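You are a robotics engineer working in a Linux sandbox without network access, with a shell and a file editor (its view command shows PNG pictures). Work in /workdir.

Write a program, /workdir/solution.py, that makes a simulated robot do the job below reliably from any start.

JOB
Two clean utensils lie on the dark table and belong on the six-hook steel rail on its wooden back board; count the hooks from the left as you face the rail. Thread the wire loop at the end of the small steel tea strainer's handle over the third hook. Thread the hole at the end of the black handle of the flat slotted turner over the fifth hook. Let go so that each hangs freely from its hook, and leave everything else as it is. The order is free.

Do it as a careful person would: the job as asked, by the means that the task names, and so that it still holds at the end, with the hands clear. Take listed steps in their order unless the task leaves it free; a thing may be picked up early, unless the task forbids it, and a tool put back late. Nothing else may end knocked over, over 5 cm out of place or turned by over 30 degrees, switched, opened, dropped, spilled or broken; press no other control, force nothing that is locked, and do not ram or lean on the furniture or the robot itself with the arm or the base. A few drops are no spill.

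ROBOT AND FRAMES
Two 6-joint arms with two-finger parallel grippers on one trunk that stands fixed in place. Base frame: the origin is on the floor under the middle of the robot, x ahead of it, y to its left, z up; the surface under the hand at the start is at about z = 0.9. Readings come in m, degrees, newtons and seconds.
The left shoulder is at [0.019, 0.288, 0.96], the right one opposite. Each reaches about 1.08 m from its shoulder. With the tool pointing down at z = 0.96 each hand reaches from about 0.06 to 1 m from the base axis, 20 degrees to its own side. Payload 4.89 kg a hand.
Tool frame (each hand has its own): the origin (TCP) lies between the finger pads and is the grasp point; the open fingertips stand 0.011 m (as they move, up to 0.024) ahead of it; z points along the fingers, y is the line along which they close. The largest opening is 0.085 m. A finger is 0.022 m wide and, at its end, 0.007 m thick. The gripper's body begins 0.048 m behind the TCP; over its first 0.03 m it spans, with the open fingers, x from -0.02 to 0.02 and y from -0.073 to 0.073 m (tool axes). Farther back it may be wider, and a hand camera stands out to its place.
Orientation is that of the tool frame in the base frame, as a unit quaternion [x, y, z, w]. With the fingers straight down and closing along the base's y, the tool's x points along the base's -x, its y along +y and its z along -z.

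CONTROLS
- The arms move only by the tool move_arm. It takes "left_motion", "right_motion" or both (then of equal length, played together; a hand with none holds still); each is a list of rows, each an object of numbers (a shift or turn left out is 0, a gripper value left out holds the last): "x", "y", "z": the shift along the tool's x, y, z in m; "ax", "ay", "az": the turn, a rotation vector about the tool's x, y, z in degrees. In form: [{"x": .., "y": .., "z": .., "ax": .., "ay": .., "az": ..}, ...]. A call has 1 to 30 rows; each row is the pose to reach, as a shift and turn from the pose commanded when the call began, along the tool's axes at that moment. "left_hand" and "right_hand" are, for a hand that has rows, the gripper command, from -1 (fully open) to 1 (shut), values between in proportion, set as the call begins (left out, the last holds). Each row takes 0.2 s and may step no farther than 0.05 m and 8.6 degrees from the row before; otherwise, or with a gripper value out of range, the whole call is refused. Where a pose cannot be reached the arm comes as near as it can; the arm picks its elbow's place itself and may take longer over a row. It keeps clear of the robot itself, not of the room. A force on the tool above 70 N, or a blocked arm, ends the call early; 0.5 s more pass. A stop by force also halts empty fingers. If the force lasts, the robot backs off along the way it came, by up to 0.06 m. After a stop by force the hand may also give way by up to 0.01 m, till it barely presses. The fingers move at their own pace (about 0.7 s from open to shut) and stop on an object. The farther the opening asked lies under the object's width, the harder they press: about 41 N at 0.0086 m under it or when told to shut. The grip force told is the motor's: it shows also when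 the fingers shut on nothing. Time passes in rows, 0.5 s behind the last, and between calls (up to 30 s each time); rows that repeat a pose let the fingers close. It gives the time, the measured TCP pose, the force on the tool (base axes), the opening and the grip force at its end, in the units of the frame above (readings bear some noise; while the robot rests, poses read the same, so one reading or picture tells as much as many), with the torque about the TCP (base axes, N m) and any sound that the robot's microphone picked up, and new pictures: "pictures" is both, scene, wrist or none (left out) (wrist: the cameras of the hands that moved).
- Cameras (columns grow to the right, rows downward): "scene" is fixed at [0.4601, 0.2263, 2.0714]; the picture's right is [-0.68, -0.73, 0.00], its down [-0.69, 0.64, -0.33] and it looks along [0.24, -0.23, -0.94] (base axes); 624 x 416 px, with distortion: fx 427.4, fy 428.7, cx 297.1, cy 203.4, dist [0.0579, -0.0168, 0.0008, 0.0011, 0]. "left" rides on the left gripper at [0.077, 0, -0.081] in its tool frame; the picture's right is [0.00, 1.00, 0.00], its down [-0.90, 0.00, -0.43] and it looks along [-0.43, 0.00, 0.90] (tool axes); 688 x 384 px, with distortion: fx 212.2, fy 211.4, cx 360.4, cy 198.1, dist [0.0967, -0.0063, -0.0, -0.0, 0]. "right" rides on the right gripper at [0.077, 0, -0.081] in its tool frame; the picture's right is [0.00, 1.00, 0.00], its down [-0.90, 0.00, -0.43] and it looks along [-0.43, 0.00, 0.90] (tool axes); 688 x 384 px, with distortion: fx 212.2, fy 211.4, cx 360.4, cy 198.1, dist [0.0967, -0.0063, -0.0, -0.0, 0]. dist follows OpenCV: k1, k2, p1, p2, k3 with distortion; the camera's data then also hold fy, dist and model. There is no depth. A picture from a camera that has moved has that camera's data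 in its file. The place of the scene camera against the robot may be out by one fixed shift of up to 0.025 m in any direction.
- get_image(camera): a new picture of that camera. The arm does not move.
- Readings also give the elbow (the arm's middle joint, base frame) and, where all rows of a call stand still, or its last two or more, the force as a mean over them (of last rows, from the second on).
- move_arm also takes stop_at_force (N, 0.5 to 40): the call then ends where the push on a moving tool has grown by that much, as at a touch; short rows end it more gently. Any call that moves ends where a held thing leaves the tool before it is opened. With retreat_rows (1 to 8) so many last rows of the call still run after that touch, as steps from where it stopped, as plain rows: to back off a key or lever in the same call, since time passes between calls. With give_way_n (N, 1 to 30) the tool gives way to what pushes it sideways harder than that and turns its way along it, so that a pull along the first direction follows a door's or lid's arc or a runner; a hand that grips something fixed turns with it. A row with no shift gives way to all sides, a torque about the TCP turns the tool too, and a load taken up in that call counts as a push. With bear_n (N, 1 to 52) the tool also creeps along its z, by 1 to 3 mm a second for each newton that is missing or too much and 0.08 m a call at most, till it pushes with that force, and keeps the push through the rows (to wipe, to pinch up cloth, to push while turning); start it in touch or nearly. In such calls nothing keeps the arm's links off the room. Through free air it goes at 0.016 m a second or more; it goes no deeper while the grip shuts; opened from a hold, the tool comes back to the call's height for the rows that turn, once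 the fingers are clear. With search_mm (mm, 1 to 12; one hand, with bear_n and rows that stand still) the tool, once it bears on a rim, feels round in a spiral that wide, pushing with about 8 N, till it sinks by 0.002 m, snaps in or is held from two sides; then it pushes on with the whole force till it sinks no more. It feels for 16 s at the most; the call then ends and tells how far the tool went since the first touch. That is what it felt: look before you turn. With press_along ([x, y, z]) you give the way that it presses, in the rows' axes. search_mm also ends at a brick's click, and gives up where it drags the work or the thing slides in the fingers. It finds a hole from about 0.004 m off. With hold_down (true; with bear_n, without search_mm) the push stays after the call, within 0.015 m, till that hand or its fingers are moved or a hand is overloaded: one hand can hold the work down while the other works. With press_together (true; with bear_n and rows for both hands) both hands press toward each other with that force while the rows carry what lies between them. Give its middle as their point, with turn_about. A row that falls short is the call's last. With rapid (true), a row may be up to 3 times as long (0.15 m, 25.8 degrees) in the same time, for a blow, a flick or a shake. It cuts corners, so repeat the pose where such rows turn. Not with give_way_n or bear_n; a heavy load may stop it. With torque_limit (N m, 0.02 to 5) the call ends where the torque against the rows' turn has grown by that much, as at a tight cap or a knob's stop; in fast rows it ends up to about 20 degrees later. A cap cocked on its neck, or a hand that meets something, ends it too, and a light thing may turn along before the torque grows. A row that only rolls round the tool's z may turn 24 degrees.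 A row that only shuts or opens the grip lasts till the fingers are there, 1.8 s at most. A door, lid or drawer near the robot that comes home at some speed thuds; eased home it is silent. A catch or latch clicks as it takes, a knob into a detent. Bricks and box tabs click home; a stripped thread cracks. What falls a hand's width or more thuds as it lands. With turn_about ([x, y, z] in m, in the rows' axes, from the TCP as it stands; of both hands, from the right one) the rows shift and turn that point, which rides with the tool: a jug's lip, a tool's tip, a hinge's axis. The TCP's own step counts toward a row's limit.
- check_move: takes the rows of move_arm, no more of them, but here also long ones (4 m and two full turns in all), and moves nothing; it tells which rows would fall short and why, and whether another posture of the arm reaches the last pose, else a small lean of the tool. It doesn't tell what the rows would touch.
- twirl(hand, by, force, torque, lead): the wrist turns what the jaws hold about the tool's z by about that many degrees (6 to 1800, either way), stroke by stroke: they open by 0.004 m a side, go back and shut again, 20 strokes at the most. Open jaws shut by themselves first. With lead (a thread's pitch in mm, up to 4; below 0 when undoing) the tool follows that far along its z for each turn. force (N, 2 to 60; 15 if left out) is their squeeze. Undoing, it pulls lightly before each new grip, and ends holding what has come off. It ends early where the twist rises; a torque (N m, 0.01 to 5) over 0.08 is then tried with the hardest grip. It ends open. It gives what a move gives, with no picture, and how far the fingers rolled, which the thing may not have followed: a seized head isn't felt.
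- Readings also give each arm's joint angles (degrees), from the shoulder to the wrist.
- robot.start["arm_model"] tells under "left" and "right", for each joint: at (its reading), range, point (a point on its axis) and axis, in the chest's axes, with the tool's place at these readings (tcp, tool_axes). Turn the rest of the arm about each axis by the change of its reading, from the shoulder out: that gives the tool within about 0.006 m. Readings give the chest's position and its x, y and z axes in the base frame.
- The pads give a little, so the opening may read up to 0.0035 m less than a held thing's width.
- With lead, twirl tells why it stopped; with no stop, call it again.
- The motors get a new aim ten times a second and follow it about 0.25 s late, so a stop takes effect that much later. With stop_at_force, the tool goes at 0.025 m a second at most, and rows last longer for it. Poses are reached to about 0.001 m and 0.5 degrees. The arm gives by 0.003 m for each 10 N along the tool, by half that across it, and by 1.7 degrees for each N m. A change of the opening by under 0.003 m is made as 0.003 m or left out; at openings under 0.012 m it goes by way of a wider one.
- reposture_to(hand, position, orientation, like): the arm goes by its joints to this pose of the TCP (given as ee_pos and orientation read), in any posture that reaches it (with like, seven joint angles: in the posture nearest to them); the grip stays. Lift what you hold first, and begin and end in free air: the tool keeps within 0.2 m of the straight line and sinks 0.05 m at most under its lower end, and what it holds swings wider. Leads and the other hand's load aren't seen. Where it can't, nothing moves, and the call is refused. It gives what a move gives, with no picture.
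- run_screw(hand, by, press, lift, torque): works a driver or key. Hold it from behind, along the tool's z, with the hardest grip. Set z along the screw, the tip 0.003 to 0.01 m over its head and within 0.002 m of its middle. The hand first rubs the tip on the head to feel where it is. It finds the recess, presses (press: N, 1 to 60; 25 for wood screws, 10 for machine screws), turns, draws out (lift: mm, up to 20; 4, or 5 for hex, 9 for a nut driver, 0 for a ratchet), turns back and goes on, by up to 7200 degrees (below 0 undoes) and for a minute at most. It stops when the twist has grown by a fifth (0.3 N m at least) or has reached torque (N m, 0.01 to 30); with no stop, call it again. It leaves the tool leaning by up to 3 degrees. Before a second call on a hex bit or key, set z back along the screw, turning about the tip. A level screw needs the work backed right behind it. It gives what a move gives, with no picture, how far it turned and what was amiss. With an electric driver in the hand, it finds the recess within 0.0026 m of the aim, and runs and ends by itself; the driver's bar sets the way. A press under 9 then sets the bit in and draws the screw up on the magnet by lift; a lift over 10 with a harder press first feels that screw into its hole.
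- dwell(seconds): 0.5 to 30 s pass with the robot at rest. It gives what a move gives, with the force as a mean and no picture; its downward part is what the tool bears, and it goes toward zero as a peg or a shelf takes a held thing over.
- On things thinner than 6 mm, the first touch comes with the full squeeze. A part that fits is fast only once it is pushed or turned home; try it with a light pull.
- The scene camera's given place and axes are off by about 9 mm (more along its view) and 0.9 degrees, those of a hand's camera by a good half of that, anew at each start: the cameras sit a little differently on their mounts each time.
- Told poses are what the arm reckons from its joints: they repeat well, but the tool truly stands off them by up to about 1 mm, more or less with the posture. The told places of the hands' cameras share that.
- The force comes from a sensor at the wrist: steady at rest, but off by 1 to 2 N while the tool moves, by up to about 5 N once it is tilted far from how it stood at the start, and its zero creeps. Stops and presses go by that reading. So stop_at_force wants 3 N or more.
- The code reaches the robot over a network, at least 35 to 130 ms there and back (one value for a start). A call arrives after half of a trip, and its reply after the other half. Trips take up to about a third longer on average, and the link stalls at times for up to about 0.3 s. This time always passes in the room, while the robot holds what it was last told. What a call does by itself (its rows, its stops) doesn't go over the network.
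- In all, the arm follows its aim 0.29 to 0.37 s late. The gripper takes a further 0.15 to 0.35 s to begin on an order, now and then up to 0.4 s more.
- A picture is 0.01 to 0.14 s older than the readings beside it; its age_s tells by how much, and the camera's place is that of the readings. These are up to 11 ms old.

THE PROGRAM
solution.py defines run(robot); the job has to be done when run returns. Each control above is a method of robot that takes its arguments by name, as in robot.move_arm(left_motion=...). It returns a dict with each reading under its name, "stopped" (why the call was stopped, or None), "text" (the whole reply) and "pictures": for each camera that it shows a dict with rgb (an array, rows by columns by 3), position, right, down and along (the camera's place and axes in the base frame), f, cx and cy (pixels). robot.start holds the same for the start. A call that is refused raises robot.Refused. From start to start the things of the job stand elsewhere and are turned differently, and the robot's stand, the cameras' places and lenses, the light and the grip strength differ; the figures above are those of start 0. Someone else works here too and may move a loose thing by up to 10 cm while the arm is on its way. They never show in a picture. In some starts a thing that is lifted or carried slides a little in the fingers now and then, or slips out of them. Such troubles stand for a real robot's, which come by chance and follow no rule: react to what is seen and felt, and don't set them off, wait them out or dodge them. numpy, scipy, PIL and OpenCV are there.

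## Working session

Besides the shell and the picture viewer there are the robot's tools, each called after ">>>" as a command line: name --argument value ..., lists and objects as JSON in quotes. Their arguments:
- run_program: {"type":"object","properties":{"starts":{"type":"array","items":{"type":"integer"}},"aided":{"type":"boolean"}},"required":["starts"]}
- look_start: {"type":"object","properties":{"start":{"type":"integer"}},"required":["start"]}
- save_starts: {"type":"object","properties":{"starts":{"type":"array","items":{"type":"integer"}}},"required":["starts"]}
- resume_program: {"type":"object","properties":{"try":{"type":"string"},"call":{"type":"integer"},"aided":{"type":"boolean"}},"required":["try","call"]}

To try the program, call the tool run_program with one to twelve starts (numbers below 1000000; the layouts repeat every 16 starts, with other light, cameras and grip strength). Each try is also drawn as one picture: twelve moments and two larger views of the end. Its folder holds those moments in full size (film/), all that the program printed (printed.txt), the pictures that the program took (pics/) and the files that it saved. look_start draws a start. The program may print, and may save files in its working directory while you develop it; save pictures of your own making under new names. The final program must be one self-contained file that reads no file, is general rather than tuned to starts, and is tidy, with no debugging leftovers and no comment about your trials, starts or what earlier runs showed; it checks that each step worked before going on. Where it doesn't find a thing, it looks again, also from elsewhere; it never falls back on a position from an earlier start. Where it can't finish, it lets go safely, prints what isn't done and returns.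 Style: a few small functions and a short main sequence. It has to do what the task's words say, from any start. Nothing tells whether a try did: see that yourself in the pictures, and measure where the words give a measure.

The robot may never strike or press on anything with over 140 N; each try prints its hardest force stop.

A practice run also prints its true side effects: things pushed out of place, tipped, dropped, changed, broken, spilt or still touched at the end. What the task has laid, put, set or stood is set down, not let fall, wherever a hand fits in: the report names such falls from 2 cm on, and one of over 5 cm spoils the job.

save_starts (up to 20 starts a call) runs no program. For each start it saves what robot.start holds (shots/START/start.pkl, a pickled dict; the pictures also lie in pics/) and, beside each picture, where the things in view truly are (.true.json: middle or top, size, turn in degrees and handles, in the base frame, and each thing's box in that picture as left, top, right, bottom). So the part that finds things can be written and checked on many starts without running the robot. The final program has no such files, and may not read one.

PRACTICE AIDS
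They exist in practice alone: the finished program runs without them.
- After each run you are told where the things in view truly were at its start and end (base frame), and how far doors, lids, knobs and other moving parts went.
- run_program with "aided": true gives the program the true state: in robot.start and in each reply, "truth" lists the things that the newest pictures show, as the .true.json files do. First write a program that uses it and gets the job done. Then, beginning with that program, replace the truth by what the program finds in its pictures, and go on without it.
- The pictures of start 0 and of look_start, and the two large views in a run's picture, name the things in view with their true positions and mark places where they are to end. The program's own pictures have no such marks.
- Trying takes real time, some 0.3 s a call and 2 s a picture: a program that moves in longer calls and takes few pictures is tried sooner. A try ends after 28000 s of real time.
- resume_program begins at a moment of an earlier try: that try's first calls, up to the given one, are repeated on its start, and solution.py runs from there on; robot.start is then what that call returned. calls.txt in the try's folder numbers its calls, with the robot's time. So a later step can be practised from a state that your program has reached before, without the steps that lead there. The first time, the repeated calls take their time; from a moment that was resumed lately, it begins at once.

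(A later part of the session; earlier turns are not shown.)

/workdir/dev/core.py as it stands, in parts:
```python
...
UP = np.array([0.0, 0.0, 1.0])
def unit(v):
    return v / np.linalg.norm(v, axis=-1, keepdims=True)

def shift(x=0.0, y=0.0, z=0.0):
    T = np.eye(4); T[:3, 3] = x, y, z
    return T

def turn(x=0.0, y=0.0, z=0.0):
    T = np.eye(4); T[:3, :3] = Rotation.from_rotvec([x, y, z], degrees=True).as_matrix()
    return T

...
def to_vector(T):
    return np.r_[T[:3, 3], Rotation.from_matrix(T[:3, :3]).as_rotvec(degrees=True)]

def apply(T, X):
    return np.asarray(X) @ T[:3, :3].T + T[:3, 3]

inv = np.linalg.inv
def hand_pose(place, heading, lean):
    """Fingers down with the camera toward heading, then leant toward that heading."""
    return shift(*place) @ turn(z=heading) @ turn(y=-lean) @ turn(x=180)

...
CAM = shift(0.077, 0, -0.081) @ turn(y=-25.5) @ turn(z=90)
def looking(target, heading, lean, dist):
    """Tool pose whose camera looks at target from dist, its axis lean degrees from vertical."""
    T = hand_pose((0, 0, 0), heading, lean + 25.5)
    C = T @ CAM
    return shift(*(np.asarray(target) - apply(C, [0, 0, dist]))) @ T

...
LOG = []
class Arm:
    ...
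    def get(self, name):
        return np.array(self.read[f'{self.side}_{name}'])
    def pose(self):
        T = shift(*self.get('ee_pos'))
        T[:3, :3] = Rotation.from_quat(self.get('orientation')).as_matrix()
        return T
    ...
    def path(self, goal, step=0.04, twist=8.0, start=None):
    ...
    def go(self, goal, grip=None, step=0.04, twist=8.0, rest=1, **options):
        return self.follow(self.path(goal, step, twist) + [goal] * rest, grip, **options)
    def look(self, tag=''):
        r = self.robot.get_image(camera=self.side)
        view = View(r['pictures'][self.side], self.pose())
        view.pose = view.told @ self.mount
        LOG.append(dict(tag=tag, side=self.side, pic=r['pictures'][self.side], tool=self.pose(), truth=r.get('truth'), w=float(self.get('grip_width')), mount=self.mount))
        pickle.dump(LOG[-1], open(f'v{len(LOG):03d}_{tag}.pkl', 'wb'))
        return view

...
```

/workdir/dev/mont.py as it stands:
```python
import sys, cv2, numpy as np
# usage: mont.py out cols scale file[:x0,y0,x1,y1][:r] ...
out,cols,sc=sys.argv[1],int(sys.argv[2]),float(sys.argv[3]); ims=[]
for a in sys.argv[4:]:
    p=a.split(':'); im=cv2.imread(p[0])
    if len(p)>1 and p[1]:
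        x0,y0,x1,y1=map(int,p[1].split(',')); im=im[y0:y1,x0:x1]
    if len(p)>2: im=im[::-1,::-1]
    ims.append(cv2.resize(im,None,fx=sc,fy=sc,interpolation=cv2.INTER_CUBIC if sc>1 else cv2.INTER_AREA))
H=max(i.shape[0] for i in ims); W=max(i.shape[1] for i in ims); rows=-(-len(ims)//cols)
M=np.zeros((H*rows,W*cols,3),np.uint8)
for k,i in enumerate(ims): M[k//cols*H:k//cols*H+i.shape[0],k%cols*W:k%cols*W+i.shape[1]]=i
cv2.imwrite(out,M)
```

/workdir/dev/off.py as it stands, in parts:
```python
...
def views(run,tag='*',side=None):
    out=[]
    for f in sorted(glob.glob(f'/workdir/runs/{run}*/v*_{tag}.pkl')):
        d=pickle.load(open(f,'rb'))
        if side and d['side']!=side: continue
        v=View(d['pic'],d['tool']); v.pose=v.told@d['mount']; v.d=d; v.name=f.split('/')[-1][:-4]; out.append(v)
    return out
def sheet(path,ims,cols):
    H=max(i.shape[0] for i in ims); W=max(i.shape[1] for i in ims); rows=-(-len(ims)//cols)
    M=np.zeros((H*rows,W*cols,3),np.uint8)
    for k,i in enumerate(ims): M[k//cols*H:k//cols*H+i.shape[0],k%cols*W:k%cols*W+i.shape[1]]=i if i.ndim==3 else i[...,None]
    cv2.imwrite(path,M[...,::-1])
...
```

View /workdir/view/a.png

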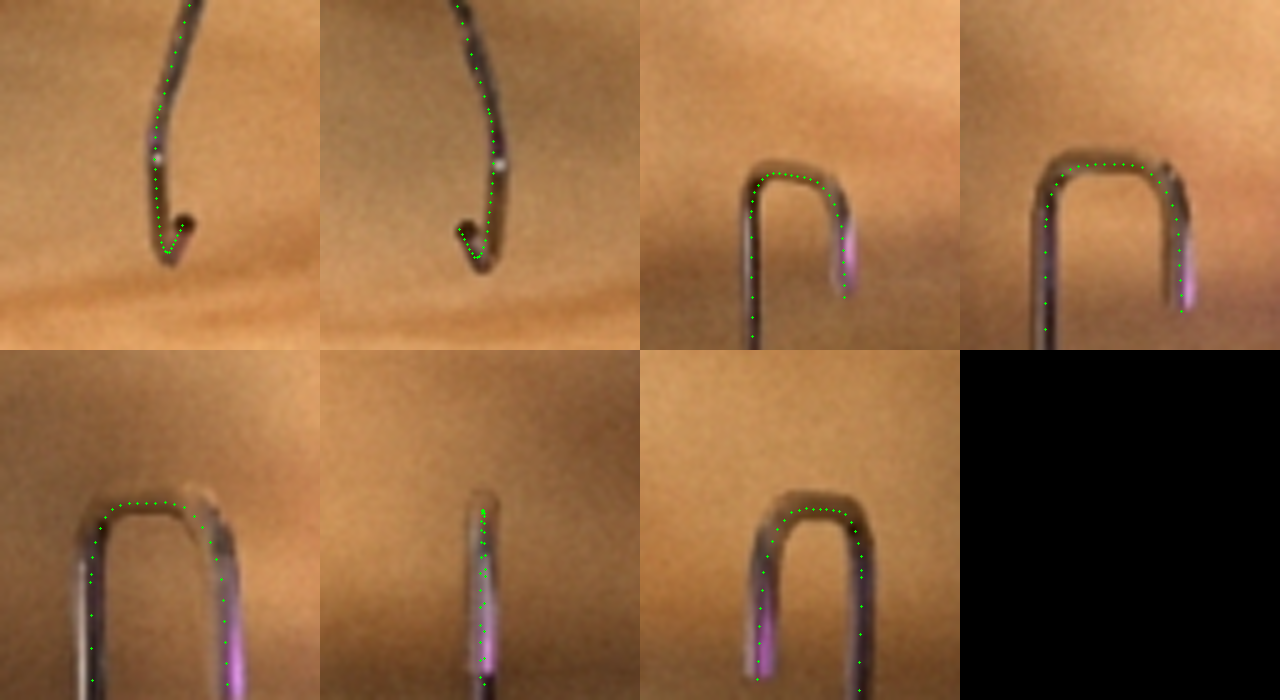

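```bash
cd /workdir && cat dev/core.py > solution.py && cat >> solution.py <<'EOF'

def run(robot):
    np.set_printoptions(suppress=True, linewidth=200)
    L, R = Arm(robot, 'left'), Arm(robot, 'right')
    R.mount = shift(0.0013, 0.0034, -0.0031) @ turn(0, 0.61, -0.45)
    L.mount = shift(-0.0012, -0.0057, -0.0053) @ turn(-0.47, -0.3, -0.12)
    L.go(hand_pose((0.25, 0.55, 1.3), 180, 0))
    eye = shift(0.569, 0.161, 0.909) @ turn(z=267.8) @ shift(0.1525)
    R.go(hand_pose((0.45, 0.0, 1.2), 268, 0), grip=0.045)
    g = hand_pose(apply(eye, [-0.093, 0, 0.0185]), 267.8, 20)
    R.go(shift(z=0.06) @ g); R.look('pre')
    R.go(g, step=0.01); R.look('at')
    R.go(g, grip=0, rest=6); R.look('shut')
    held = inv(R.pose()) @ eye
    print('held', held.tolist())
    R.go(shift(z=0.1) @ g, step=0.015); R.look('up')
    hook = shift(0.8525, -0.070, 1.3635) @ turn(z=-2.2)
    def at(x, y, z, b): return hook @ shift(x, y, z) @ turn(y=-b) @ inv(held)
    R.go(hand_pose((0.5, 0.0, 1.25), 268, 20), step=0.03)
    R.go(at(-0.15, 0, 0.035, 20), step=0.03, twist=5); R.look('far')
    for y in (0.035, -0.035):
        R.go(at(0, y, 0.035, 20), step=0.02); R.look('side')
    R.go(at(0, 0, 0.035, 20), step=0.02); v = R.look('over')
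    print([t for t in LOG[-1]['truth'] if t['name'] == 'turner'], apply(R.pose() @ held, [-0.1525, 0, 0]))
    L.go(hand_pose((0.45, 0.3, 1.3), 180, 60), grip=0)
    c = apply(hook, [-0.13, 0.17, 0.02]); d = unit(apply(hook, [0, 0, 0.02]) - c)
    C = np.eye(4); C[:3, :3] = np.c_[np.cross(UP, d), UP, d]; C[:3, 3] = c
    L.go(C @ inv(CAM)); L.look('obs')
EOF
```

```text
(no output)
```

>>> run_program --starts '[0]' --aided true

```text
start 0: the program ran to its end; ended at 34 s after 22 calls; force stops 0; side effects: turner is still touched; picture: runs/006_start0/film.png
truly, at the start (base frame, m): tea strainer middle [0.435, 0.083, 0.924], turned 61.0 degrees; third utensil rail hook top [0.874, 0.129, 1.365], turned -92.0 degrees; turner middle [0.569, 0.161, 0.91], turned 88.0 degrees; fifth utensil rail hook top [0.866, -0.071, 1.365], turned -92.0 degrees
truly, at the end (base frame, m): tea strainer middle [0.435, 0.083, 0.924], turned 61.0 degrees; third utensil rail hook top [0.874, 0.129, 1.365], turned -92.0 degrees; turner middle [0.709, -0.064, 1.347], turned 177.0 degrees; fifth utensil rail hook top [0.866, -0.071, 1.365], turned -92.0 degrees; flax rusk middle [0.858, -0.03, 1.549], turned -57.0 degrees; flax rusk middle [0.86, -0.026, 1.566], turned -40.0 degrees; topping jar middle [0.857, -0.029, 1.581], turned -92.0 degrees; flax rusk middle [0.859, -0.029, 1.583], turned -162.0 degrees; topping jar clasp middle [0.811, -0.027, 1.621], turned to 0.0 degrees (shut 0.0, open 100.0); beet dressing pump knob middle [0.836, -0.18, 1.157], slid to -0.0 (shut 0.0, open 0.04); topping jar lid middle [0.857, -0.029, 1.633], turned to -0.0 degrees (shut 0.0, open 125.0); hemp rusk middle [0.865, 0.139, 1.566], turned -154.0 degrees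; topping jar middle [0.866, 0.14, 1.581], turned -92.0 degrees; hemp rusk middle [0.868, 0.141, 1.583], turned 180.0 degrees; topping jar clasp middle [0.82, 0.142, 1.621], turned to 0.0 degrees (shut 0.0, open 100.0); topping jar lid middle [0.866, 0.14, 1.633], turned to -0.0 degrees (shut 0.0, open 125.0)
truly, parts that move: beet dressing pump knob slides from 0 (shut) to 40 (open) mm: -0 at the start, -0 to -0 on the way, -0 at the end; napkins drawer slides from 0 (shut) to 334 (open) mm: -0 at the start, -0 to -0 on the way, -0 at the end; cloths drawer slides from 0 (shut) to 334 (open) mm: 0 at the start, 0 to 0 on the way, 0 at the end; topping jar clasp turns from 0 (shut) to 100 (open) degrees: 0 at the start, 0 to 0 on the way, 0 at the end; topping jar lid turns from 0 (shut) to 125 (open) degrees: -0 at the start, -0 to -0 on the way, -0 at the end; topping jar clasp turns from 0 (shut) to 100 (open) degrees: 0 at the start, 0 to 0 on the way, 0 at the end; topping jar lid turns from 0 (shut) to 125 (open) degrees: -0 at the start, -0 to -0 on the way, -0 at the end; topping jar lid turns from 0 (shut) to 125 (open) degrees: -0 at the start, -0 to -0 on the way, -0 at the end
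miss=[ 0.5 -0.3  0.2] [-0.16  0.16 -0.06] q=[ 33.6   9.7  71.   80.4  90.1 -54.4] F=[ 0.1 -0.1  0.4] T=[ 0.01  0.02 -0.01] w=0.0451 
r t=8.4 p=[0.5664 0.102  0.9866] miss=[-0.7  0.3  0.7] [-0.25 -0.11 -0.1 ] q=[ 40.1  43.3  51.2  80.7 104.5 -46. ] F=[-3.  -0.2  0.1] T=[ 0.04 -0.38  0.11] w=0.0451 
r t=10.7 p=[0.5663 0.1014 0.9273] miss=[0.1 0.4 0.2] [-0.17 -0.03 -0.09] q=[ 40.   44.7  57.6  88.5 104.4 -46. ] F=[-2.5 -0.5  1.1] T=[ 0.13 -0.3   0.11] w=0.0451 
r t=13.4 p=[0.5667 0.1011 0.9274] miss=[ 0.4 -0.   0.2] [-0.19 -0.21 -0.01] q=[ 40.   44.6  57.7  88.6 104.5 -46.1] F=[-2.5 -0.6  0.6] T=[ 0.09 -0.32  0.09] w=0.0206 
held [[0.940915535956263, 0.00021479918294756414, 0.3386412675050844, 0.08085624643877573], [-0.0009196559677069183, -0.9999944904552848, 0.0031895598407420396, -0.00014268239906412017], [0.3386400868607263, -0.003312539869589259, -0.9409101543986934, 0.04865587481616407], [0.0, 0.0, 0.0, 1.0]]
r t=15.7 p=[0.5667 0.1012 1.0269] miss=[0.1 0.  0.7] [-0.17 -0.03 -0.09] q=[ 40.   43.   45.8  75.  104.5 -46.1] F=[-2.7 -0.2 -0.4] T=[ 0.01 -0.34  0.09] w=0.0206 
r t=18.5 p=[ 0.4997 -0.0003  1.2493] miss=[0.1 0.3 0.8] [-0.24 -0.03  0.1 ] q=[ 37.   28.8  36.   51.7 105.2 -49.1] F=[-3.6 -0.7 -0.5] T=[ 0.07 -0.45  0.16] w=0.0206 
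r t=23.7 p=[ 0.6091 -0.0609  1.3847] miss=[ 0.1  0.3 -0.6] [-0.11 -0.02  0.02] q=[  28.5    9.7   60.4  105.5  109.3 -155.5] F=[-1.6 -0.4 -4.3] T=[ 0.   -0.46  0.08] w=0.0206 
r t=26.2 p=[ 0.7608 -0.0311  1.3837] miss=[-0.2 -0.4  0.4] [-0.22 -0.02 -0.02] q=[  24.5   35.4   23.3   95.1  107.  -158.8] F=[-1.7 -0.4 -3.6] T=[-0.01 -0.41  0.07] w=0.0206 
r t=27.9 p=[ 0.7576 -0.1015  1.3837] miss=[-0.5  0.1  0.1] [-0.11 -0.02  0.02] q=[  18.8   25.8   39.2  102.7  103.6 -163.6] F=[-1.2 -0.7 -3.7] T=[ 0.03 -0.32  0.09] w=0.0206 
r t=29.2 p=[ 0.7593 -0.066   1.3839] miss=[-0.2 -0.4  0.2] [-0.11 -0.02  0.02] q=[  21.7   30.    32.4   99.6  105.3 -161.2] F=[-1.2 -0.7 -4. ] T=[ 0.02 -0.39  0.11] w=0.0206 
[{'name': 'turner', 'centre': [0.709, -0.064, 1.346], 'size': [0.327, 0.077, 0.019], 'yaw': 177.0, 'tilt': 20, 'foot_top_z': [1.281, 1.412], 'handles': [[0.808, -0.068, 1.383]]}] [ 0.7092892  -0.0640538   1.34612445]
l t=32.1 p=[0.4496 0.2992 1.2998] miss=[ 0.  -0.8  0.4] [-0.11 -0.1   0.2 ] q=[-1.2 26.9 37.6  4.7 91.2 -0.8] F=[1.8 2.9 1.5] T=[-0.2  -0.07  0.43] w=0.0 
l t=34.0 p=[0.5298 0.2323 1.3264] miss=[ 222.8  -89.4 -254.1] [-13.73  90.11 -44.15] q=[ 7.8 39.5  1.1 10.6 92.8 -4.9] F=[-0.4  2.1  1.6] T=[-0.29 -0.16  0.18] w=0.0
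```

```bash
cd /workdir && python3 - <<'EOF'
import sys; sys.path.insert(0,'/workdir/dev')
from off import *
V=views('006',side='right')
print([v.name for v in V])
sheet('/workdir/view/a.png',[V[k].rgb for k in (0,3,4,5)],2)
sheet('/workdir/view/b.png',[cv2.resize(V[k].rgb[0:130,270:450],None,fx=3.7,fy=3.7,interpolation=cv2.INTER_CUBIC) for k in (5,7)],2)
EOF
```

```text
['v001_pre', 'v002_at', 'v003_shut', 'v004_up', 'v005_far', 'v006_side', 'v007_side', 'v008_over']
```

View /workdir/view/a.png

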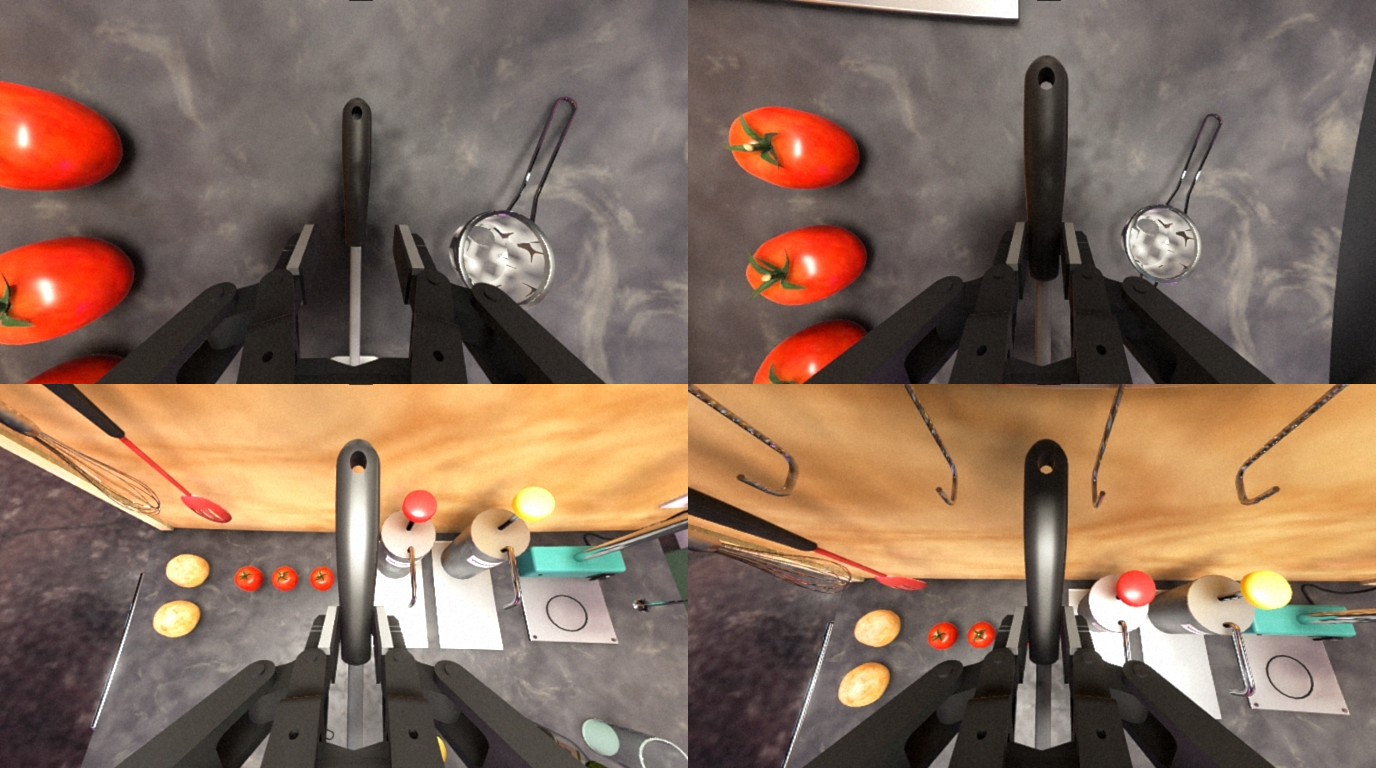

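View /workdir/view/b.png

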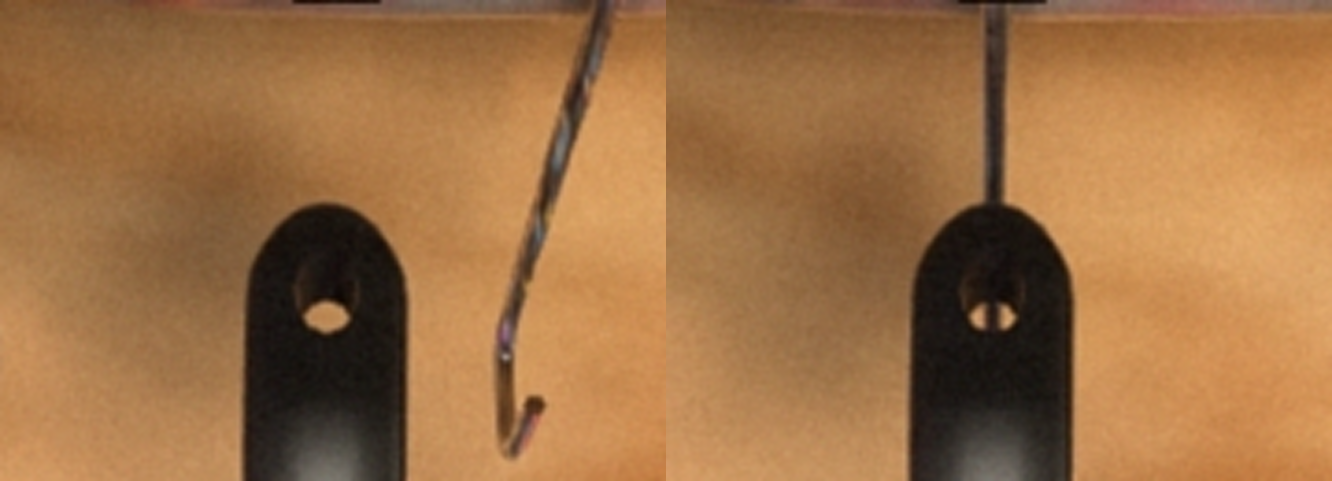

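```bash
cd /workdir && tail -6 runs/006_start0/calls.txt; cat dev/core.py > solution.py && cat >> solution.py <<'EOF'

def run(robot):
    np.set_printoptions(suppress=True, linewidth=200, precision=2)
    Arm.say = lambda s, m: None
    R = Arm(robot, 'right')
    R.mount = shift(0.0013, 0.0034, -0.0031) @ turn(0, 0.61, -0.45)
    held = np.array([[0.940915535956263, 0.00021479918294756414, 0.3386412675050844, 0.08085624643877573], [-0.0009196559677069183, -0.9999944904552848, 0.0031895598407420396, -0.00014268239906412017], [0.3386400868607263, -0.003312539869589259, -0.9409101543986934, 0.04865587481616407], [0.0, 0.0, 0.0, 1.0]])
    hook = shift(0.8525, -0.070, 1.3635) @ turn(z=-2.2)
    def at(x, y, z, b): return hook @ shift(x / 1000, y / 1000, z / 1000) @ turn(y=-b) @ inv(held)
    def where(): return (inv(hook) @ R.pose() @ held)[:3, 3] * 1000
    R.aim = at(0, 0, 35, 20)
    for b, x, y in [(20, x, 0) for x in (-12, -6, -4.5, -3, -1.5, 0, 1.5, 3)] + [(20, -1.5, y) for y in (-4, -2.5, 2.5, 4)] + [(35, x, 0) for x in (-6, -4, -2, 0)]:
        R.go(at(x, y, 31, b), step=0.005, twist=3, rest=3)
        F0, T0 = R.get('contact_force'), R.get('ft_torque')
        for z in np.arange(29.5, 5, -1.5):
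            R.go(at(x, y, z, b), rest=1)
            dF, dT = R.get('contact_force') - F0, R.get('ft_torque') - T0
            if np.linalg.norm(dF) > 2.5 or np.linalg.norm(dT) > 0.15: break
        print(b, x, y, 'z', z, 'at', where(), 'dF', dF, 'dT', dT)
        R.go(at(x, y, 31, b), step=0.005)
    R.go(at(0, 0, 35, 20), step=0.005, twist=3); R.look('over')
    print([t for t in LOG[-1]['truth'] if t['name'] == 'turner'], apply(R.pose() @ held, [-0.1525, 0, 0]) * 1000)
EOF
```

```text
17 28.0 s get_image
18 29.2 s move_arm
19 29.3 s get_image
20 32.1 s move_arm
21 34.0 s move_arm
22 34.0 s get_image
```

>>> resume_program --try "runs/006_start0" --call 19 --aided true

```text
start 0: the program ran to its end; ended at 291 s after 231 calls; force stops 0; side effects: turner is still touched; picture: runs/007_start0/film.png
truly, at the start (base frame, m): tea strainer middle [0.435, 0.083, 0.924], turned 61.0 degrees; third utensil rail hook top [0.874, 0.129, 1.365], turned -92.0 degrees; turner middle [0.569, 0.161, 0.91], turned 88.0 degrees; fifth utensil rail hook top [0.866, -0.071, 1.365], turned -92.0 degrees
truly, at the end (base frame, m): tea strainer middle [0.435, 0.083, 0.924], turned 61.0 degrees; third utensil rail hook top [0.874, 0.129, 1.365], turned -92.0 degrees; turner middle [0.727, -0.066, 1.313], turned 178.0 degrees; fifth utensil rail hook top [0.866, -0.071, 1.365], turned -92.0 degrees; flax rusk middle [0.858, -0.03, 1.549], turned -57.0 degrees; flax rusk middle [0.86, -0.026, 1.566], turned -40.0 degrees; topping jar middle [0.857, -0.029, 1.581], turned -92.0 degrees; flax rusk middle [0.859, -0.029, 1.583], turned -162.0 degrees; topping jar clasp middle [0.811, -0.027, 1.621], turned to 0.0 degrees (shut 0.0, open 100.0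); beet dressing pump knob middle [0.836, -0.18, 1.157], slid to -0.0 (shut 0.0, open 0.04); topping jar lid middle [0.857, -0.029, 1.633], turned to -0.0 degrees (shut 0.0, open 125.0); hemp rusk middle [0.865, 0.139, 1.566], turned -154.0 degrees; topping jar middle [0.866, 0.14, 1.581], turned -92.0 degrees; hemp rusk middle [0.868, 0.141, 1.583], turned 180.0 degrees; topping jar clasp middle [0.82, 0.142, 1.621], turned to 0.0 degrees (shut 0.0, open 100.0); topping jar lid middle [0.866, 0.14, 1.633], turned to -0.0 degrees (shut 0.0, open 125.0)
truly, parts that move: beet dressing pump knob slides from 0 (shut) to 40 (open) mm: -0 at the start, -0 to -0 on the way, -0 at the end; napkins drawer slides from 0 (shut) to 334 (open) mm: -0 at the start, -0 to -0 on the way, -0 at the end; cloths drawer slides from 0 (shut) to 334 (open) mm: 0 at the start, 0 to 0 on the way, 0 at the end; topping jar clasp turns from 0 (shut) to 100 (open) degrees: 0 at the start, 0 to 0 on the way, 0 at the end; topping jar lid turns from 0 (shut) to 125 (open) degrees: -0 at the start, -0 to -0 on the way, -0 at the end; topping jar clasp turns from 0 (shut) to 100 (open) degrees: 0 at the start, 0 to 0 on the way, 0 at the end; topping jar lid turns from 0 (shut) to 125 (open) degrees: -0 at the start, -0 to -0 on the way, -0 at the end; topping jar lid turns from 0 (shut) to 125 (open) degrees: -0 at the start, -0 to -0 on the way, -0 at the end
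20 -12 0 z 5.5 at [-12.06  -0.67   4.26] dF [-0.3 -0.2  0.4] dT [-0.01  0.    0.03]
20 -6 0 z 16.0 at [-5.54 -0.92 14.16] dF [0.5 0.6 0.8] dT [-0.07  0.12 -0.06]
20 -4.5 0 z 5.5 at [-4.73 -0.18  3.01] dF [0.2 0.4 0.9] dT [-0.06  0.02 -0.02]
20 -3 0 z 19.0 at [-2.46 -0.5  15.36] dF [-0.2 -0.8 -0.4] dT [ 0.1  -0.07  0.09]
20 -1.5 0 z 17.5 at [-1.37 -0.06 13.56] dF [ 0.5 -0.1  1.3] dT [0.03 0.17 0.04]
20 0 0 z 23.5 at [ 0.22  0.17 19.06] dF [0.4 0.  1.1] dT [0.   0.15 0.02]
20 1.5 0 z 26.5 at [ 2.21 -0.22 21.73] dF [ 0.1 -0.8  0.7] dT [0.1  0.07 0.1 ]
20 3 0 z 5.5 at [ 3.3  -0.08  0.03] dF [ 0.6  1.  -0.1] dT [-0.09  0.04 -0.07]
20 -1.5 -4 z 5.5 at [-1.01 -4.95 -1.27] dF [-0.5 -0.6  0.5] dT [ 0.07 -0.06  0.06]
20 -1.5 -2.5 z 23.5 at [-0.6  -2.63 17.03] dF [-0.1  1.3  0.2] dT [-0.14  0.01 -0.1 ]
20 -1.5 2.5 z 5.5 at [-0.85  2.06 -2.04] dF [ 0.1 -0.5 -0.1] dT [0.06 0.   0.05]
20 -1.5 4 z 5.5 at [-1.33  3.25 -2.87] dF [-0.2  0.8  0.7] dT [-0.08  0.04 -0.05]
35 -6 0 z 5.5 at [-4.59 -0.63 -3.38] dF [-0.1 -0.2 -0.2] dT [ 0.01 -0.04  0.01]
35 -4 0 z 22.0 at [-2.28 -0.95 12.82] dF [ 0.  -0.5  0.8] dT [0.07 0.1  0.09]
35 -2 0 z 8.5 at [-0.47 -1.08 -0.68] dF [ 0.4 -0.2  1. ] dT [0.03 0.16 0.04]
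35 0 0 z 5.5 at [ 2.83 -1.05 -3.68] dF [-0.6  0.1  0.3] dT [ 0.   -0.01  0.02]
[{'name': 'turner', 'centre': [0.727, -0.066, 1.313], 'size': [0.327, 0.077, 0.019], 'yaw': 178.0, 'tilt': 42, 'foot_top_z': [1.197, 1.43], 'handles': [[0.806, -0.069, 1.383]]}] [ 711.86  -65.09 1337.13]
```

```bash
cd /workdir && cat dev/core.py > solution.py && cat >> solution.py <<'EOF'

def run(robot):
    np.set_printoptions(suppress=True, linewidth=200, precision=2)
    Arm.say = lambda s, m: None
    R = Arm(robot, 'right')
    R.go(shift(-0.05) @ R.aim)
    P = R.aim
    def miss(): return np.r_[(R.pose() - R.aim)[:3, 3] * 1000, to_vector(inv(R.aim) @ R.pose())[3:]]
    print('start', miss())
    for st, n in ((1.5, 10), (0.5, 10), (3, 5)):
        for k in range(1, n + 1):
            R.go(shift(z=-st * k / 1000) @ P); print(st, k, miss()[:3], end=' | ')
        R.go(P, step=0.005); print('\nback', miss())
    for k in range(4):
        R.go(shift(z=-0.015) @ P, step=0.005); a = miss(); R.go(P, step=0.005); print(a, miss())
    for k in range(4):
        R.go(P, rest=3); print('still', miss())
    print(R.read['text'])
EOF
```

```text
(no output)
```

>>> resume_program --try "runs/006_start0" --call 19

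```text
start 0: the program ran to its end; ended at 79 s after 41 calls; force stops 0; side effects: turner is still touched; picture: runs/008_start0/film.png
truly, at the start (base frame, m): tea strainer middle [0.435, 0.083, 0.924], turned 61.0 degrees; third utensil rail hook top [0.874, 0.129, 1.365], turned -92.0 degrees; turner middle [0.569, 0.161, 0.91], turned 88.0 degrees; fifth utensil rail hook top [0.866, -0.071, 1.365], turned -92.0 degrees
truly, at the end (base frame, m): tea strainer middle [0.435, 0.083, 0.924], turned 61.0 degrees; third utensil rail hook top [0.874, 0.129, 1.365], turned -92.0 degrees; turner middle [0.66, -0.064, 1.345], turned 177.0 degrees; fifth utensil rail hook top [0.866, -0.071, 1.365], turned -92.0 degrees; flax rusk middle [0.858, -0.03, 1.549], turned -57.0 degrees; flax rusk middle [0.86, -0.026, 1.566], turned -40.0 degrees; topping jar middle [0.857, -0.029, 1.581], turned -92.0 degrees; flax rusk middle [0.859, -0.029, 1.583], turned -162.0 degrees; topping jar clasp middle [0.811, -0.027, 1.621], turned to 0.0 degrees (shut 0.0, open 100.0); beet dressing pump knob middle [0.836, -0.18, 1.157], slid to -0.0 (shut 0.0, open 0.04); topping jar lid middle [0.857, -0.029, 1.633], turned to -0.0 degrees (shut 0.0, open 125.0); hemp rusk middle [0.865, 0.139, 1.566], turned -154.0 degrees; topping jar middle [0.866, 0.14, 1.581], turned -92.0 degrees; hemp rusk middle [0.868, 0.141, 1.583], turned 180.0 degrees; topping jar clasp middle [0.82, 0.142, 1.621], turned to 0.0 degrees (shut 0.0, open 100.0); topping jar lid middle [0.866, 0.14, 1.633], turned to -0.0 degrees (shut 0.0, open 125.0)
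truly, parts that move: topping jar clasp turns from 0 (shut) to 100 (open) degrees: 0 at the start, 0 to 0 on the way, 0 at the end; beet dressing pump knob slides from 0 (shut) to 40 (open) mm: -0 at the start, -0 to -0 on the way, -0 at the end; topping jar lid turns from 0 (shut) to 125 (open) degrees: -0 at the start, -0 to -0 on the way, -0 at the end; topping jar clasp turns from 0 (shut) to 100 (open) degrees: 0 at the start, 0 to 0 on the way, 0 at the end; topping jar lid turns from 0 (shut) to 125 (open) degrees: -0 at the start, -0 to -0 on the way, -0 at the end
start [ 0.2 -0.1  0.2 -0.   0.   0. ]
1.5 1 [ 0.3 -0.7  0.7] | 1.5 2 [ 0.3 -0.8  0.4] | 1.5 3 [ 0.6 -0.5  0.5] | 1.5 4 [ 0.6 -0.5  0.6] | 1.5 5 [-0.1  0.1  0.7] | 1.5 6 [-0.6 -0.4  0. ] | 1.5 7 [-0.5 -0.5  0.3] | 1.5 8 [-0.3 -0.5  0.1] | 1.5 9 [-0.2 -0.4  0.1] | 1.5 10 [-0.1 -0.4 -0.7] | 
back [-0.1 -1.  -0.5 -0.   0.   0. ]
0.5 1 [-0.2 -1.   0. ] | 0.5 2 [-0.1 -0.9 -0.7] | 0.5 3 [-0.1 -0.9 -0.2] | 0.5 4 [ 0.  -0.9  0.3] | 0.5 5 [ 0.2 -1.  -0.6] | 0.5 6 [ 0.3 -1.  -0.1] | 0.5 7 [ 0.2 -0.8 -0.5] | 0.5 8 [ 0.2 -0.8  0. ] | 0.5 9 [ 0.2 -0.8  0.5] | 0.5 10 [ 0.4 -1.  -0.3] | 
back [ 0.4 -0.7 -0.2 -0.   0.   0. ]
3 1 [ 0.3 -0.9 -0.7] | 3 2 [ 0.4 -0.6  0.1] | 3 3 [ 0.5 -0.8  0.1] | 3 4 [ 0.7 -0.9 -0.3] | 3 5 [ 0.2 -0.2  0.1] | 
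back [ 0.2 -0.7 -0.4 -0.   0.   0. ]
[ 0.3 -0.9  0.  -0.   0.   0. ] [ 0.6  -0.5  -0.3  -0.11 -0.11 -0.04]
[ 0.5 -0.8  0.1 -0.   0.   0. ] [ 0.9  -0.7  -0.5  -0.   -0.11 -0.  ]
[ 0.3  -0.1   0.2  -0.   -0.11 -0.  ] [-0.1 -0.5 -0.1 -0.   0.   0. ]
[ 0.2 -0.7 -0.2 -0.   0.   0. ] [ 0.5 -0.6 -0.6 -0.   0.   0. ]
still [ 0.7  -0.6  -0.1  -0.   -0.11 -0.  ]
still [ 0.7  -0.6  -0.1  -0.   -0.11 -0.  ]
still [ 0.7  -0.6  -0.1  -0.   -0.11 -0.  ]
still [ 0.7  -0.6  -0.1  -0.   -0.11 -0.  ]
time: 78.5
left_ee_pos: [0.2505, 0.5496, 1.3003]
left_orientation: [-0.001, 1.0, 0.0, 0.0]
left_contact_force: [0.2, 0.0, 0.5]
left_mean force: [0.06, 0.3, 0.45]
left_ft_torque: [0.0, 0.02, 0.0]
left_grip_width: 0.0851
left_gripper_force: 0.1
left_joint angles: [-69.8, -33.2, 0.0, 87.9, 54.7, 90.0, -69.7]
left_elbow: [-0.0139, 0.199, 1.316]
right_ee_pos: [0.7101, -0.0667, 1.3835]
right_orientation: [0.94, -0.019, 0.339, 0.009]
right_contact_force: [-1.0, -0.5, -4.1]
right_mean force: [-1.09, -0.71, -4.02]
right_ft_torque: [0.03, -0.35, 0.08]
right_grip_width: 0.0206
right_gripper_force: 40.3
right_joint angles: [23.4, 21.8, 0.0, 44.8, 103.4, 106.4, -159.7]
right_elbow: [0.2019, -0.351, 1.355]
right joints allow a turn about the tool's z of: [330.0, -10.0]
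chest position: [0.0, -0.0001, 0.96]
chest axes: [[1.0, 0.0, 0.0], [0.0, 1.0, 0.0], [0.0, 0.0, 1.0]]
```

```bash
cd /workdir && cat dev/core.py > solution.py && cat >> solution.py <<'EOF'

def run(robot):
    np.set_printoptions(suppress=True, linewidth=200, precision=2)
    Arm.say = lambda s, m: None
    R = Arm(robot, 'right')
    held = np.array([[0.940915535956263, 0.00021479918294756414, 0.3386412675050844, 0.08085624643877573], [-0.0009196559677069183, -0.9999944904552848, 0.0031895598407420396, -0.00014268239906412017], [0.3386400868607263, -0.003312539869589259, -0.9409101543986934, 0.04865587481616407], [0.0, 0.0, 0.0, 1.0]])
    hook = shift(0.8525, -0.070, 1.3635) @ turn(z=-2.2)
    def at(x, y, z, b): return hook @ shift(x / 1000, y / 1000, z / 1000) @ turn(y=-b) @ inv(held)
    def where(): return (inv(hook) @ R.pose() @ held)[:3, 3] * 1000
    def foot():
        t = [t for t in R.read['truth'] if t['name'] == 'turner'][0]
        return (t['foot_top_z'][0] - apply(R.pose() @ held, [-0.316, 0, -0.009])[2]) * 1000
    def fine(T):
        for k in range(3):
            R.aim = R.pose(); R.go(T, step=0.005, twist=3, rest=1)
            if np.linalg.norm((R.pose() - T)[:3, 3]) < 0.0005: break
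    for b, x, y in [(20, x, 0) for x in (-1.5, 0, -3, 1.5, -4.5, 3)] + [(20, -1.5, y) for y in (-2.5, 2.5)] + [(35, x, 0) for x in (-4, -2, 0)]+[(5, x, 0) for x in ()]:
        fine(at(x, y, 31, b))
        f0 = foot()
        F0, T0 = R.get('contact_force'), R.get('ft_torque')
        for z in np.arange(29.5, 3, -1.5):
            R.go(at(x, y, z, b), rest=1)
            dF, dT = R.get('contact_force') - F0, R.get('ft_torque') - T0
            if np.linalg.norm(dF) > 2.5 or abs(foot() - f0) > 1.6: break
        print(b, x, y, 'z', z, 'at', where(), 'dF', dF, 'dT', dT, 'foot', round(f0, 1), round(foot(), 1))
        R.go(at(x, y, 31, b), step=0.005)
        a = np.degrees((foot() + 0.2) / 225 / np.cos(np.radians(b)))
        if abs(a) > 0.25:
            held = held @ shift(-0.093) @ turn(y=a) @ shift(0.093)
            print('   pivot', round(a, 2), round(foot(), 1))
EOF
```

```text
(no output)
```

>>> resume_program --try "runs/006_start0" --call 19 --aided true

```text
start 0: the program ran to its end; ended at 122 s after 92 calls; force stops 2, the hardest at 141 N; side effects: turner is still touched; picture: runs/009_start0/film.png
truly, at the start (base frame, m): tea strainer middle [0.435, 0.083, 0.924], turned 61.0 degrees; third utensil rail hook top [0.874, 0.129, 1.365], turned -92.0 degrees; turner middle [0.569, 0.161, 0.91], turned 88.0 degrees; fifth utensil rail hook top [0.866, -0.071, 1.365], turned -92.0 degrees
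truly, at the end (base frame, m): tea strainer middle [0.435, 0.083, 0.924], turned 61.0 degrees; third utensil rail hook top [0.874, 0.129, 1.365], turned -92.0 degrees; turner middle [0.729, -0.069, 1.287], turned 178.0 degrees; fifth utensil rail hook top [0.866, -0.071, 1.365], turned -92.0 degrees; flax rusk middle [0.858, -0.03, 1.549], turned -57.0 degrees; beet dressing pump knob middle [0.836, -0.18, 1.157], slid to -0.0 (shut 0.0, open 0.04); flax rusk middle [0.86, -0.026, 1.566], turned -40.0 degrees; topping jar middle [0.857, -0.029, 1.581], turned -92.0 degrees; flax rusk middle [0.859, -0.029, 1.583], turned -162.0 degrees; topping jar clasp middle [0.811, -0.027, 1.621], turned to 0.0 degrees (shut 0.0, open 100.0); topping jar lid middle [0.857, -0.029, 1.633], turned to -0.0 degrees (shut 0.0, open 125.0); hemp rusk middle [0.865, 0.139, 1.566], turned -154.0 degrees; topping jar middle [0.866, 0.14, 1.581], turned -92.0 degrees; hemp rusk middle [0.868, 0.141, 1.583], turned 180.0 degrees; slotted spoon middle [0.879, 0.229, 1.207], turned 170.0 degrees; topping jar clasp middle [0.82, 0.142, 1.621], turned to 0.0 degrees (shut 0.0, open 100.0)
truly, parts that move: topping jar clasp turns from 0 (shut) to 100 (open) degrees: 0 at the start, 0 to 0 on the way, 0 at the end; beet dressing pump knob slides from 0 (shut) to 40 (open) mm: -0 at the start, -0 to -0 on the way, -0 at the end; topping jar lid turns from 0 (shut) to 125 (open) degrees: -0 at the start, -0 to -0 on the way, -0 at the end; topping jar clasp turns from 0 (shut) to 100 (open) degrees: 0 at the start, 0 to 0 on the way, 0 at the end; topping jar lid turns from 0 (shut) to 125 (open) degrees: -0 at the start, -0 to -0 on the way, -0 at the end; topping jar lid turns from 0 (shut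) to 125 (open) degrees: -0 at the start, -0 to -0 on the way, -0 at the end
20 -1.5 0 z 25.0 at [-0.95 -0.41 25.08] dF [ 0.3 -0.8  0.8] dT [ 0.08 -0.06  0.06] foot -0.9 -3.9
   pivot -0.95 -0.3
20 0 0 z 28.0 at [ 0.21 -0.69 27.66] dF [-1.1 -0.2  0.8] dT [ 0.02 -0.07  0.  ] foot -2.1 -9.3
   pivot -2.39 -0.5
20 -3 0 z 23.5 at [-3.07 -0.29 22.65] dF [-0.3 -0.5  0.3] dT [ 0.06 -0.02  0.04] foot -1.8 -3.6
   pivot -0.85 -0.3
20 1.5 0 z 29.5 at [ 2.98  0.69 30.89] dF [-1.8  0.8 -4.8] dT [-0.13 -0.33 -0.06] foot -42.6 -43.1
   pivot -11.67 -3.2
20 -4.5 0 z 26.5 at [-10.12  -3.02  32.49] dF [-0.8 -0.2  0.1] dT [ 0.04 -0.07  0.01] foot -3.9 -5.6
   pivot -1.39 -0.5
20 3 0 z 23.5 at [-11.57  -5.22  28.36] dF [ 0.2 -0.6  0.9] dT [0.04 0.   0.02] foot -1.4 -4.4
   pivot -1.91 -0.7
20 -1.5 -2.5 z 23.5 at [-13.57  -7.4   26.62] dF [-0.1  0.  -0.2] dT [ 0.   -0.02  0.02] foot -1.2 -9.0
   pivot -2.15 -0.9
20 -1.5 2.5 z 25.0 at [-16.26  -7.42  27.06] dF [-0.5  0.3 -0.2] dT [-0.02 -0.08 -0.02] foot -2.3 -4.5
   pivot -1.24 -0.6
35 -4 0 z 22.0 at [-4.11  0.52 21.48] dF [-0.3  0.6  0.6] dT [-0.07  0.02 -0.03] foot -22.1 -23.7
   pivot -7.23 -2.2
35 -2 0 z 17.5 at [-6.94 -1.99 18.85] dF [2.1 1.  2.2] dT [-0.03 -0.06  0.1 ] foot -16.3 -17.1
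   pivot -5.17 -2.0
35 0 0 z 25.0 at [-14.47  -4.5   32.46] dF [0.  0.8 0.4] dT [-0.05  0.05  0.04] foot -1.5 -6.3
   pivot -1.91 -1.1
```

```bash
cd /workdir && ls runs/009_start0/film runs/009_start0/pics | tr '\n' ' '; awk 'NR>19' runs/009_start0/calls.txt | cut -c1-150 | grep -v "move_arm$" | head; python3 dev/mont.py view/a.png 4 1.4 $(for f in $(ls runs/009_start0/film/*.png | tail -8); do echo $f:150,40,400,260; done)
```

```text
runs/009_start0/film: 00_29s.png 01_40s.png 02_45s.png 03_56s.png 04_62s.png 05_73s.png 06_78s.png 07_89s.png 08_94s.png 09_105s.png 10_111s.png 11_122s.png  runs/009_start0/pics: 026_right.json 026_right.png 
```

View /workdir/view/a.png

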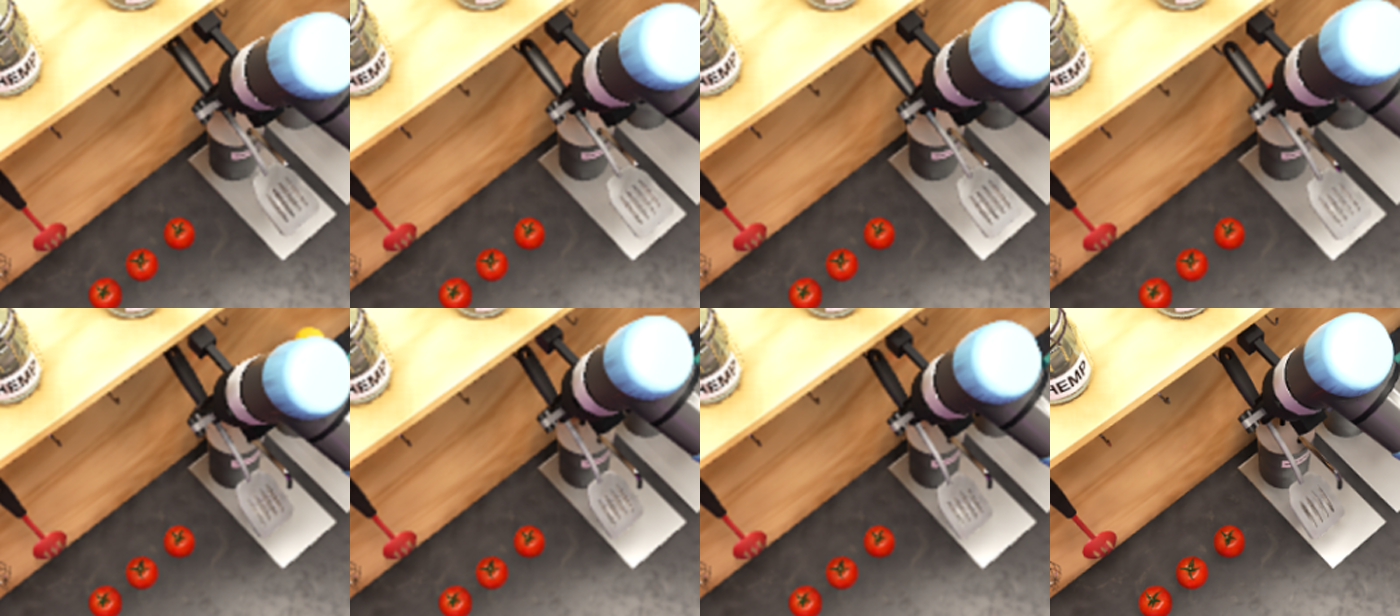

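```bash
cd /workdir && cat dev/core.py > solution.py && cat >> solution.py <<'EOF'

def run(robot):
    np.set_printoptions(suppress=True, linewidth=200, precision=2)
    R, L = Arm(robot, 'right'), Arm(robot, 'left')
    R.mount = shift(0.0013, 0.0034, -0.0031) @ turn(0, 0.61, -0.45)
    L.mount = shift(-0.0012, -0.0057, -0.0053) @ turn(-0.47, -0.3, -0.12)
    held = np.array([[0.940915535956263, 0.00021479918294756414, 0.3386412675050844, 0.08085624643877573], [-0.0009196559677069183, -0.9999944904552848, 0.0031895598407420396, -0.00014268239906412017], [0.3386400868607263, -0.003312539869589259, -0.9409101543986934, 0.04865587481616407], [0.0, 0.0, 0.0, 1.0]])
    hook = shift(0.8525, -0.070, 1.3635) @ turn(z=-2.2)
    L.go(hand_pose((0.5, 0.3, 1.35), 150, -65), grip=0.085)
    tgt = apply(hook, [0, 0, 0.025])
    L.go(looking(tgt, 180 - 62, -90, 0.22), step=0.02)
    L.go(looking(tgt, 180 - 62, -90, 0.16), stop_at_force=10)
    L.look('obs')
    Arm.say = lambda s, m: None
    def at(x, y, z, b): return hook @ shift(x / 1000, y / 1000, z / 1000) @ turn(y=-b) @ inv(held)
    def where(): return (inv(hook) @ R.pose() @ held)[:3, 3] * 1000
    def foot():
        t = [t for t in R.read['truth'] if t['name'] == 'turner'][0]
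        return (t['foot_top_z'][0] - apply(R.pose() @ held, [-0.316, 0, -0.009])[2]) * 1000
    for z in np.arange(32, 10, -1.5):
        R.go(at(-2, 0, z, 20), rest=2, stop_at_force=8)
        print(z, where(), R.get('mean force'), R.get('ft_torque'), round(foot(), 1), R.read['stopped'])
        if z in (29, 23, 17, 11): L.look('obs'); R.look('in')
EOF
```

```text
(no output)
```

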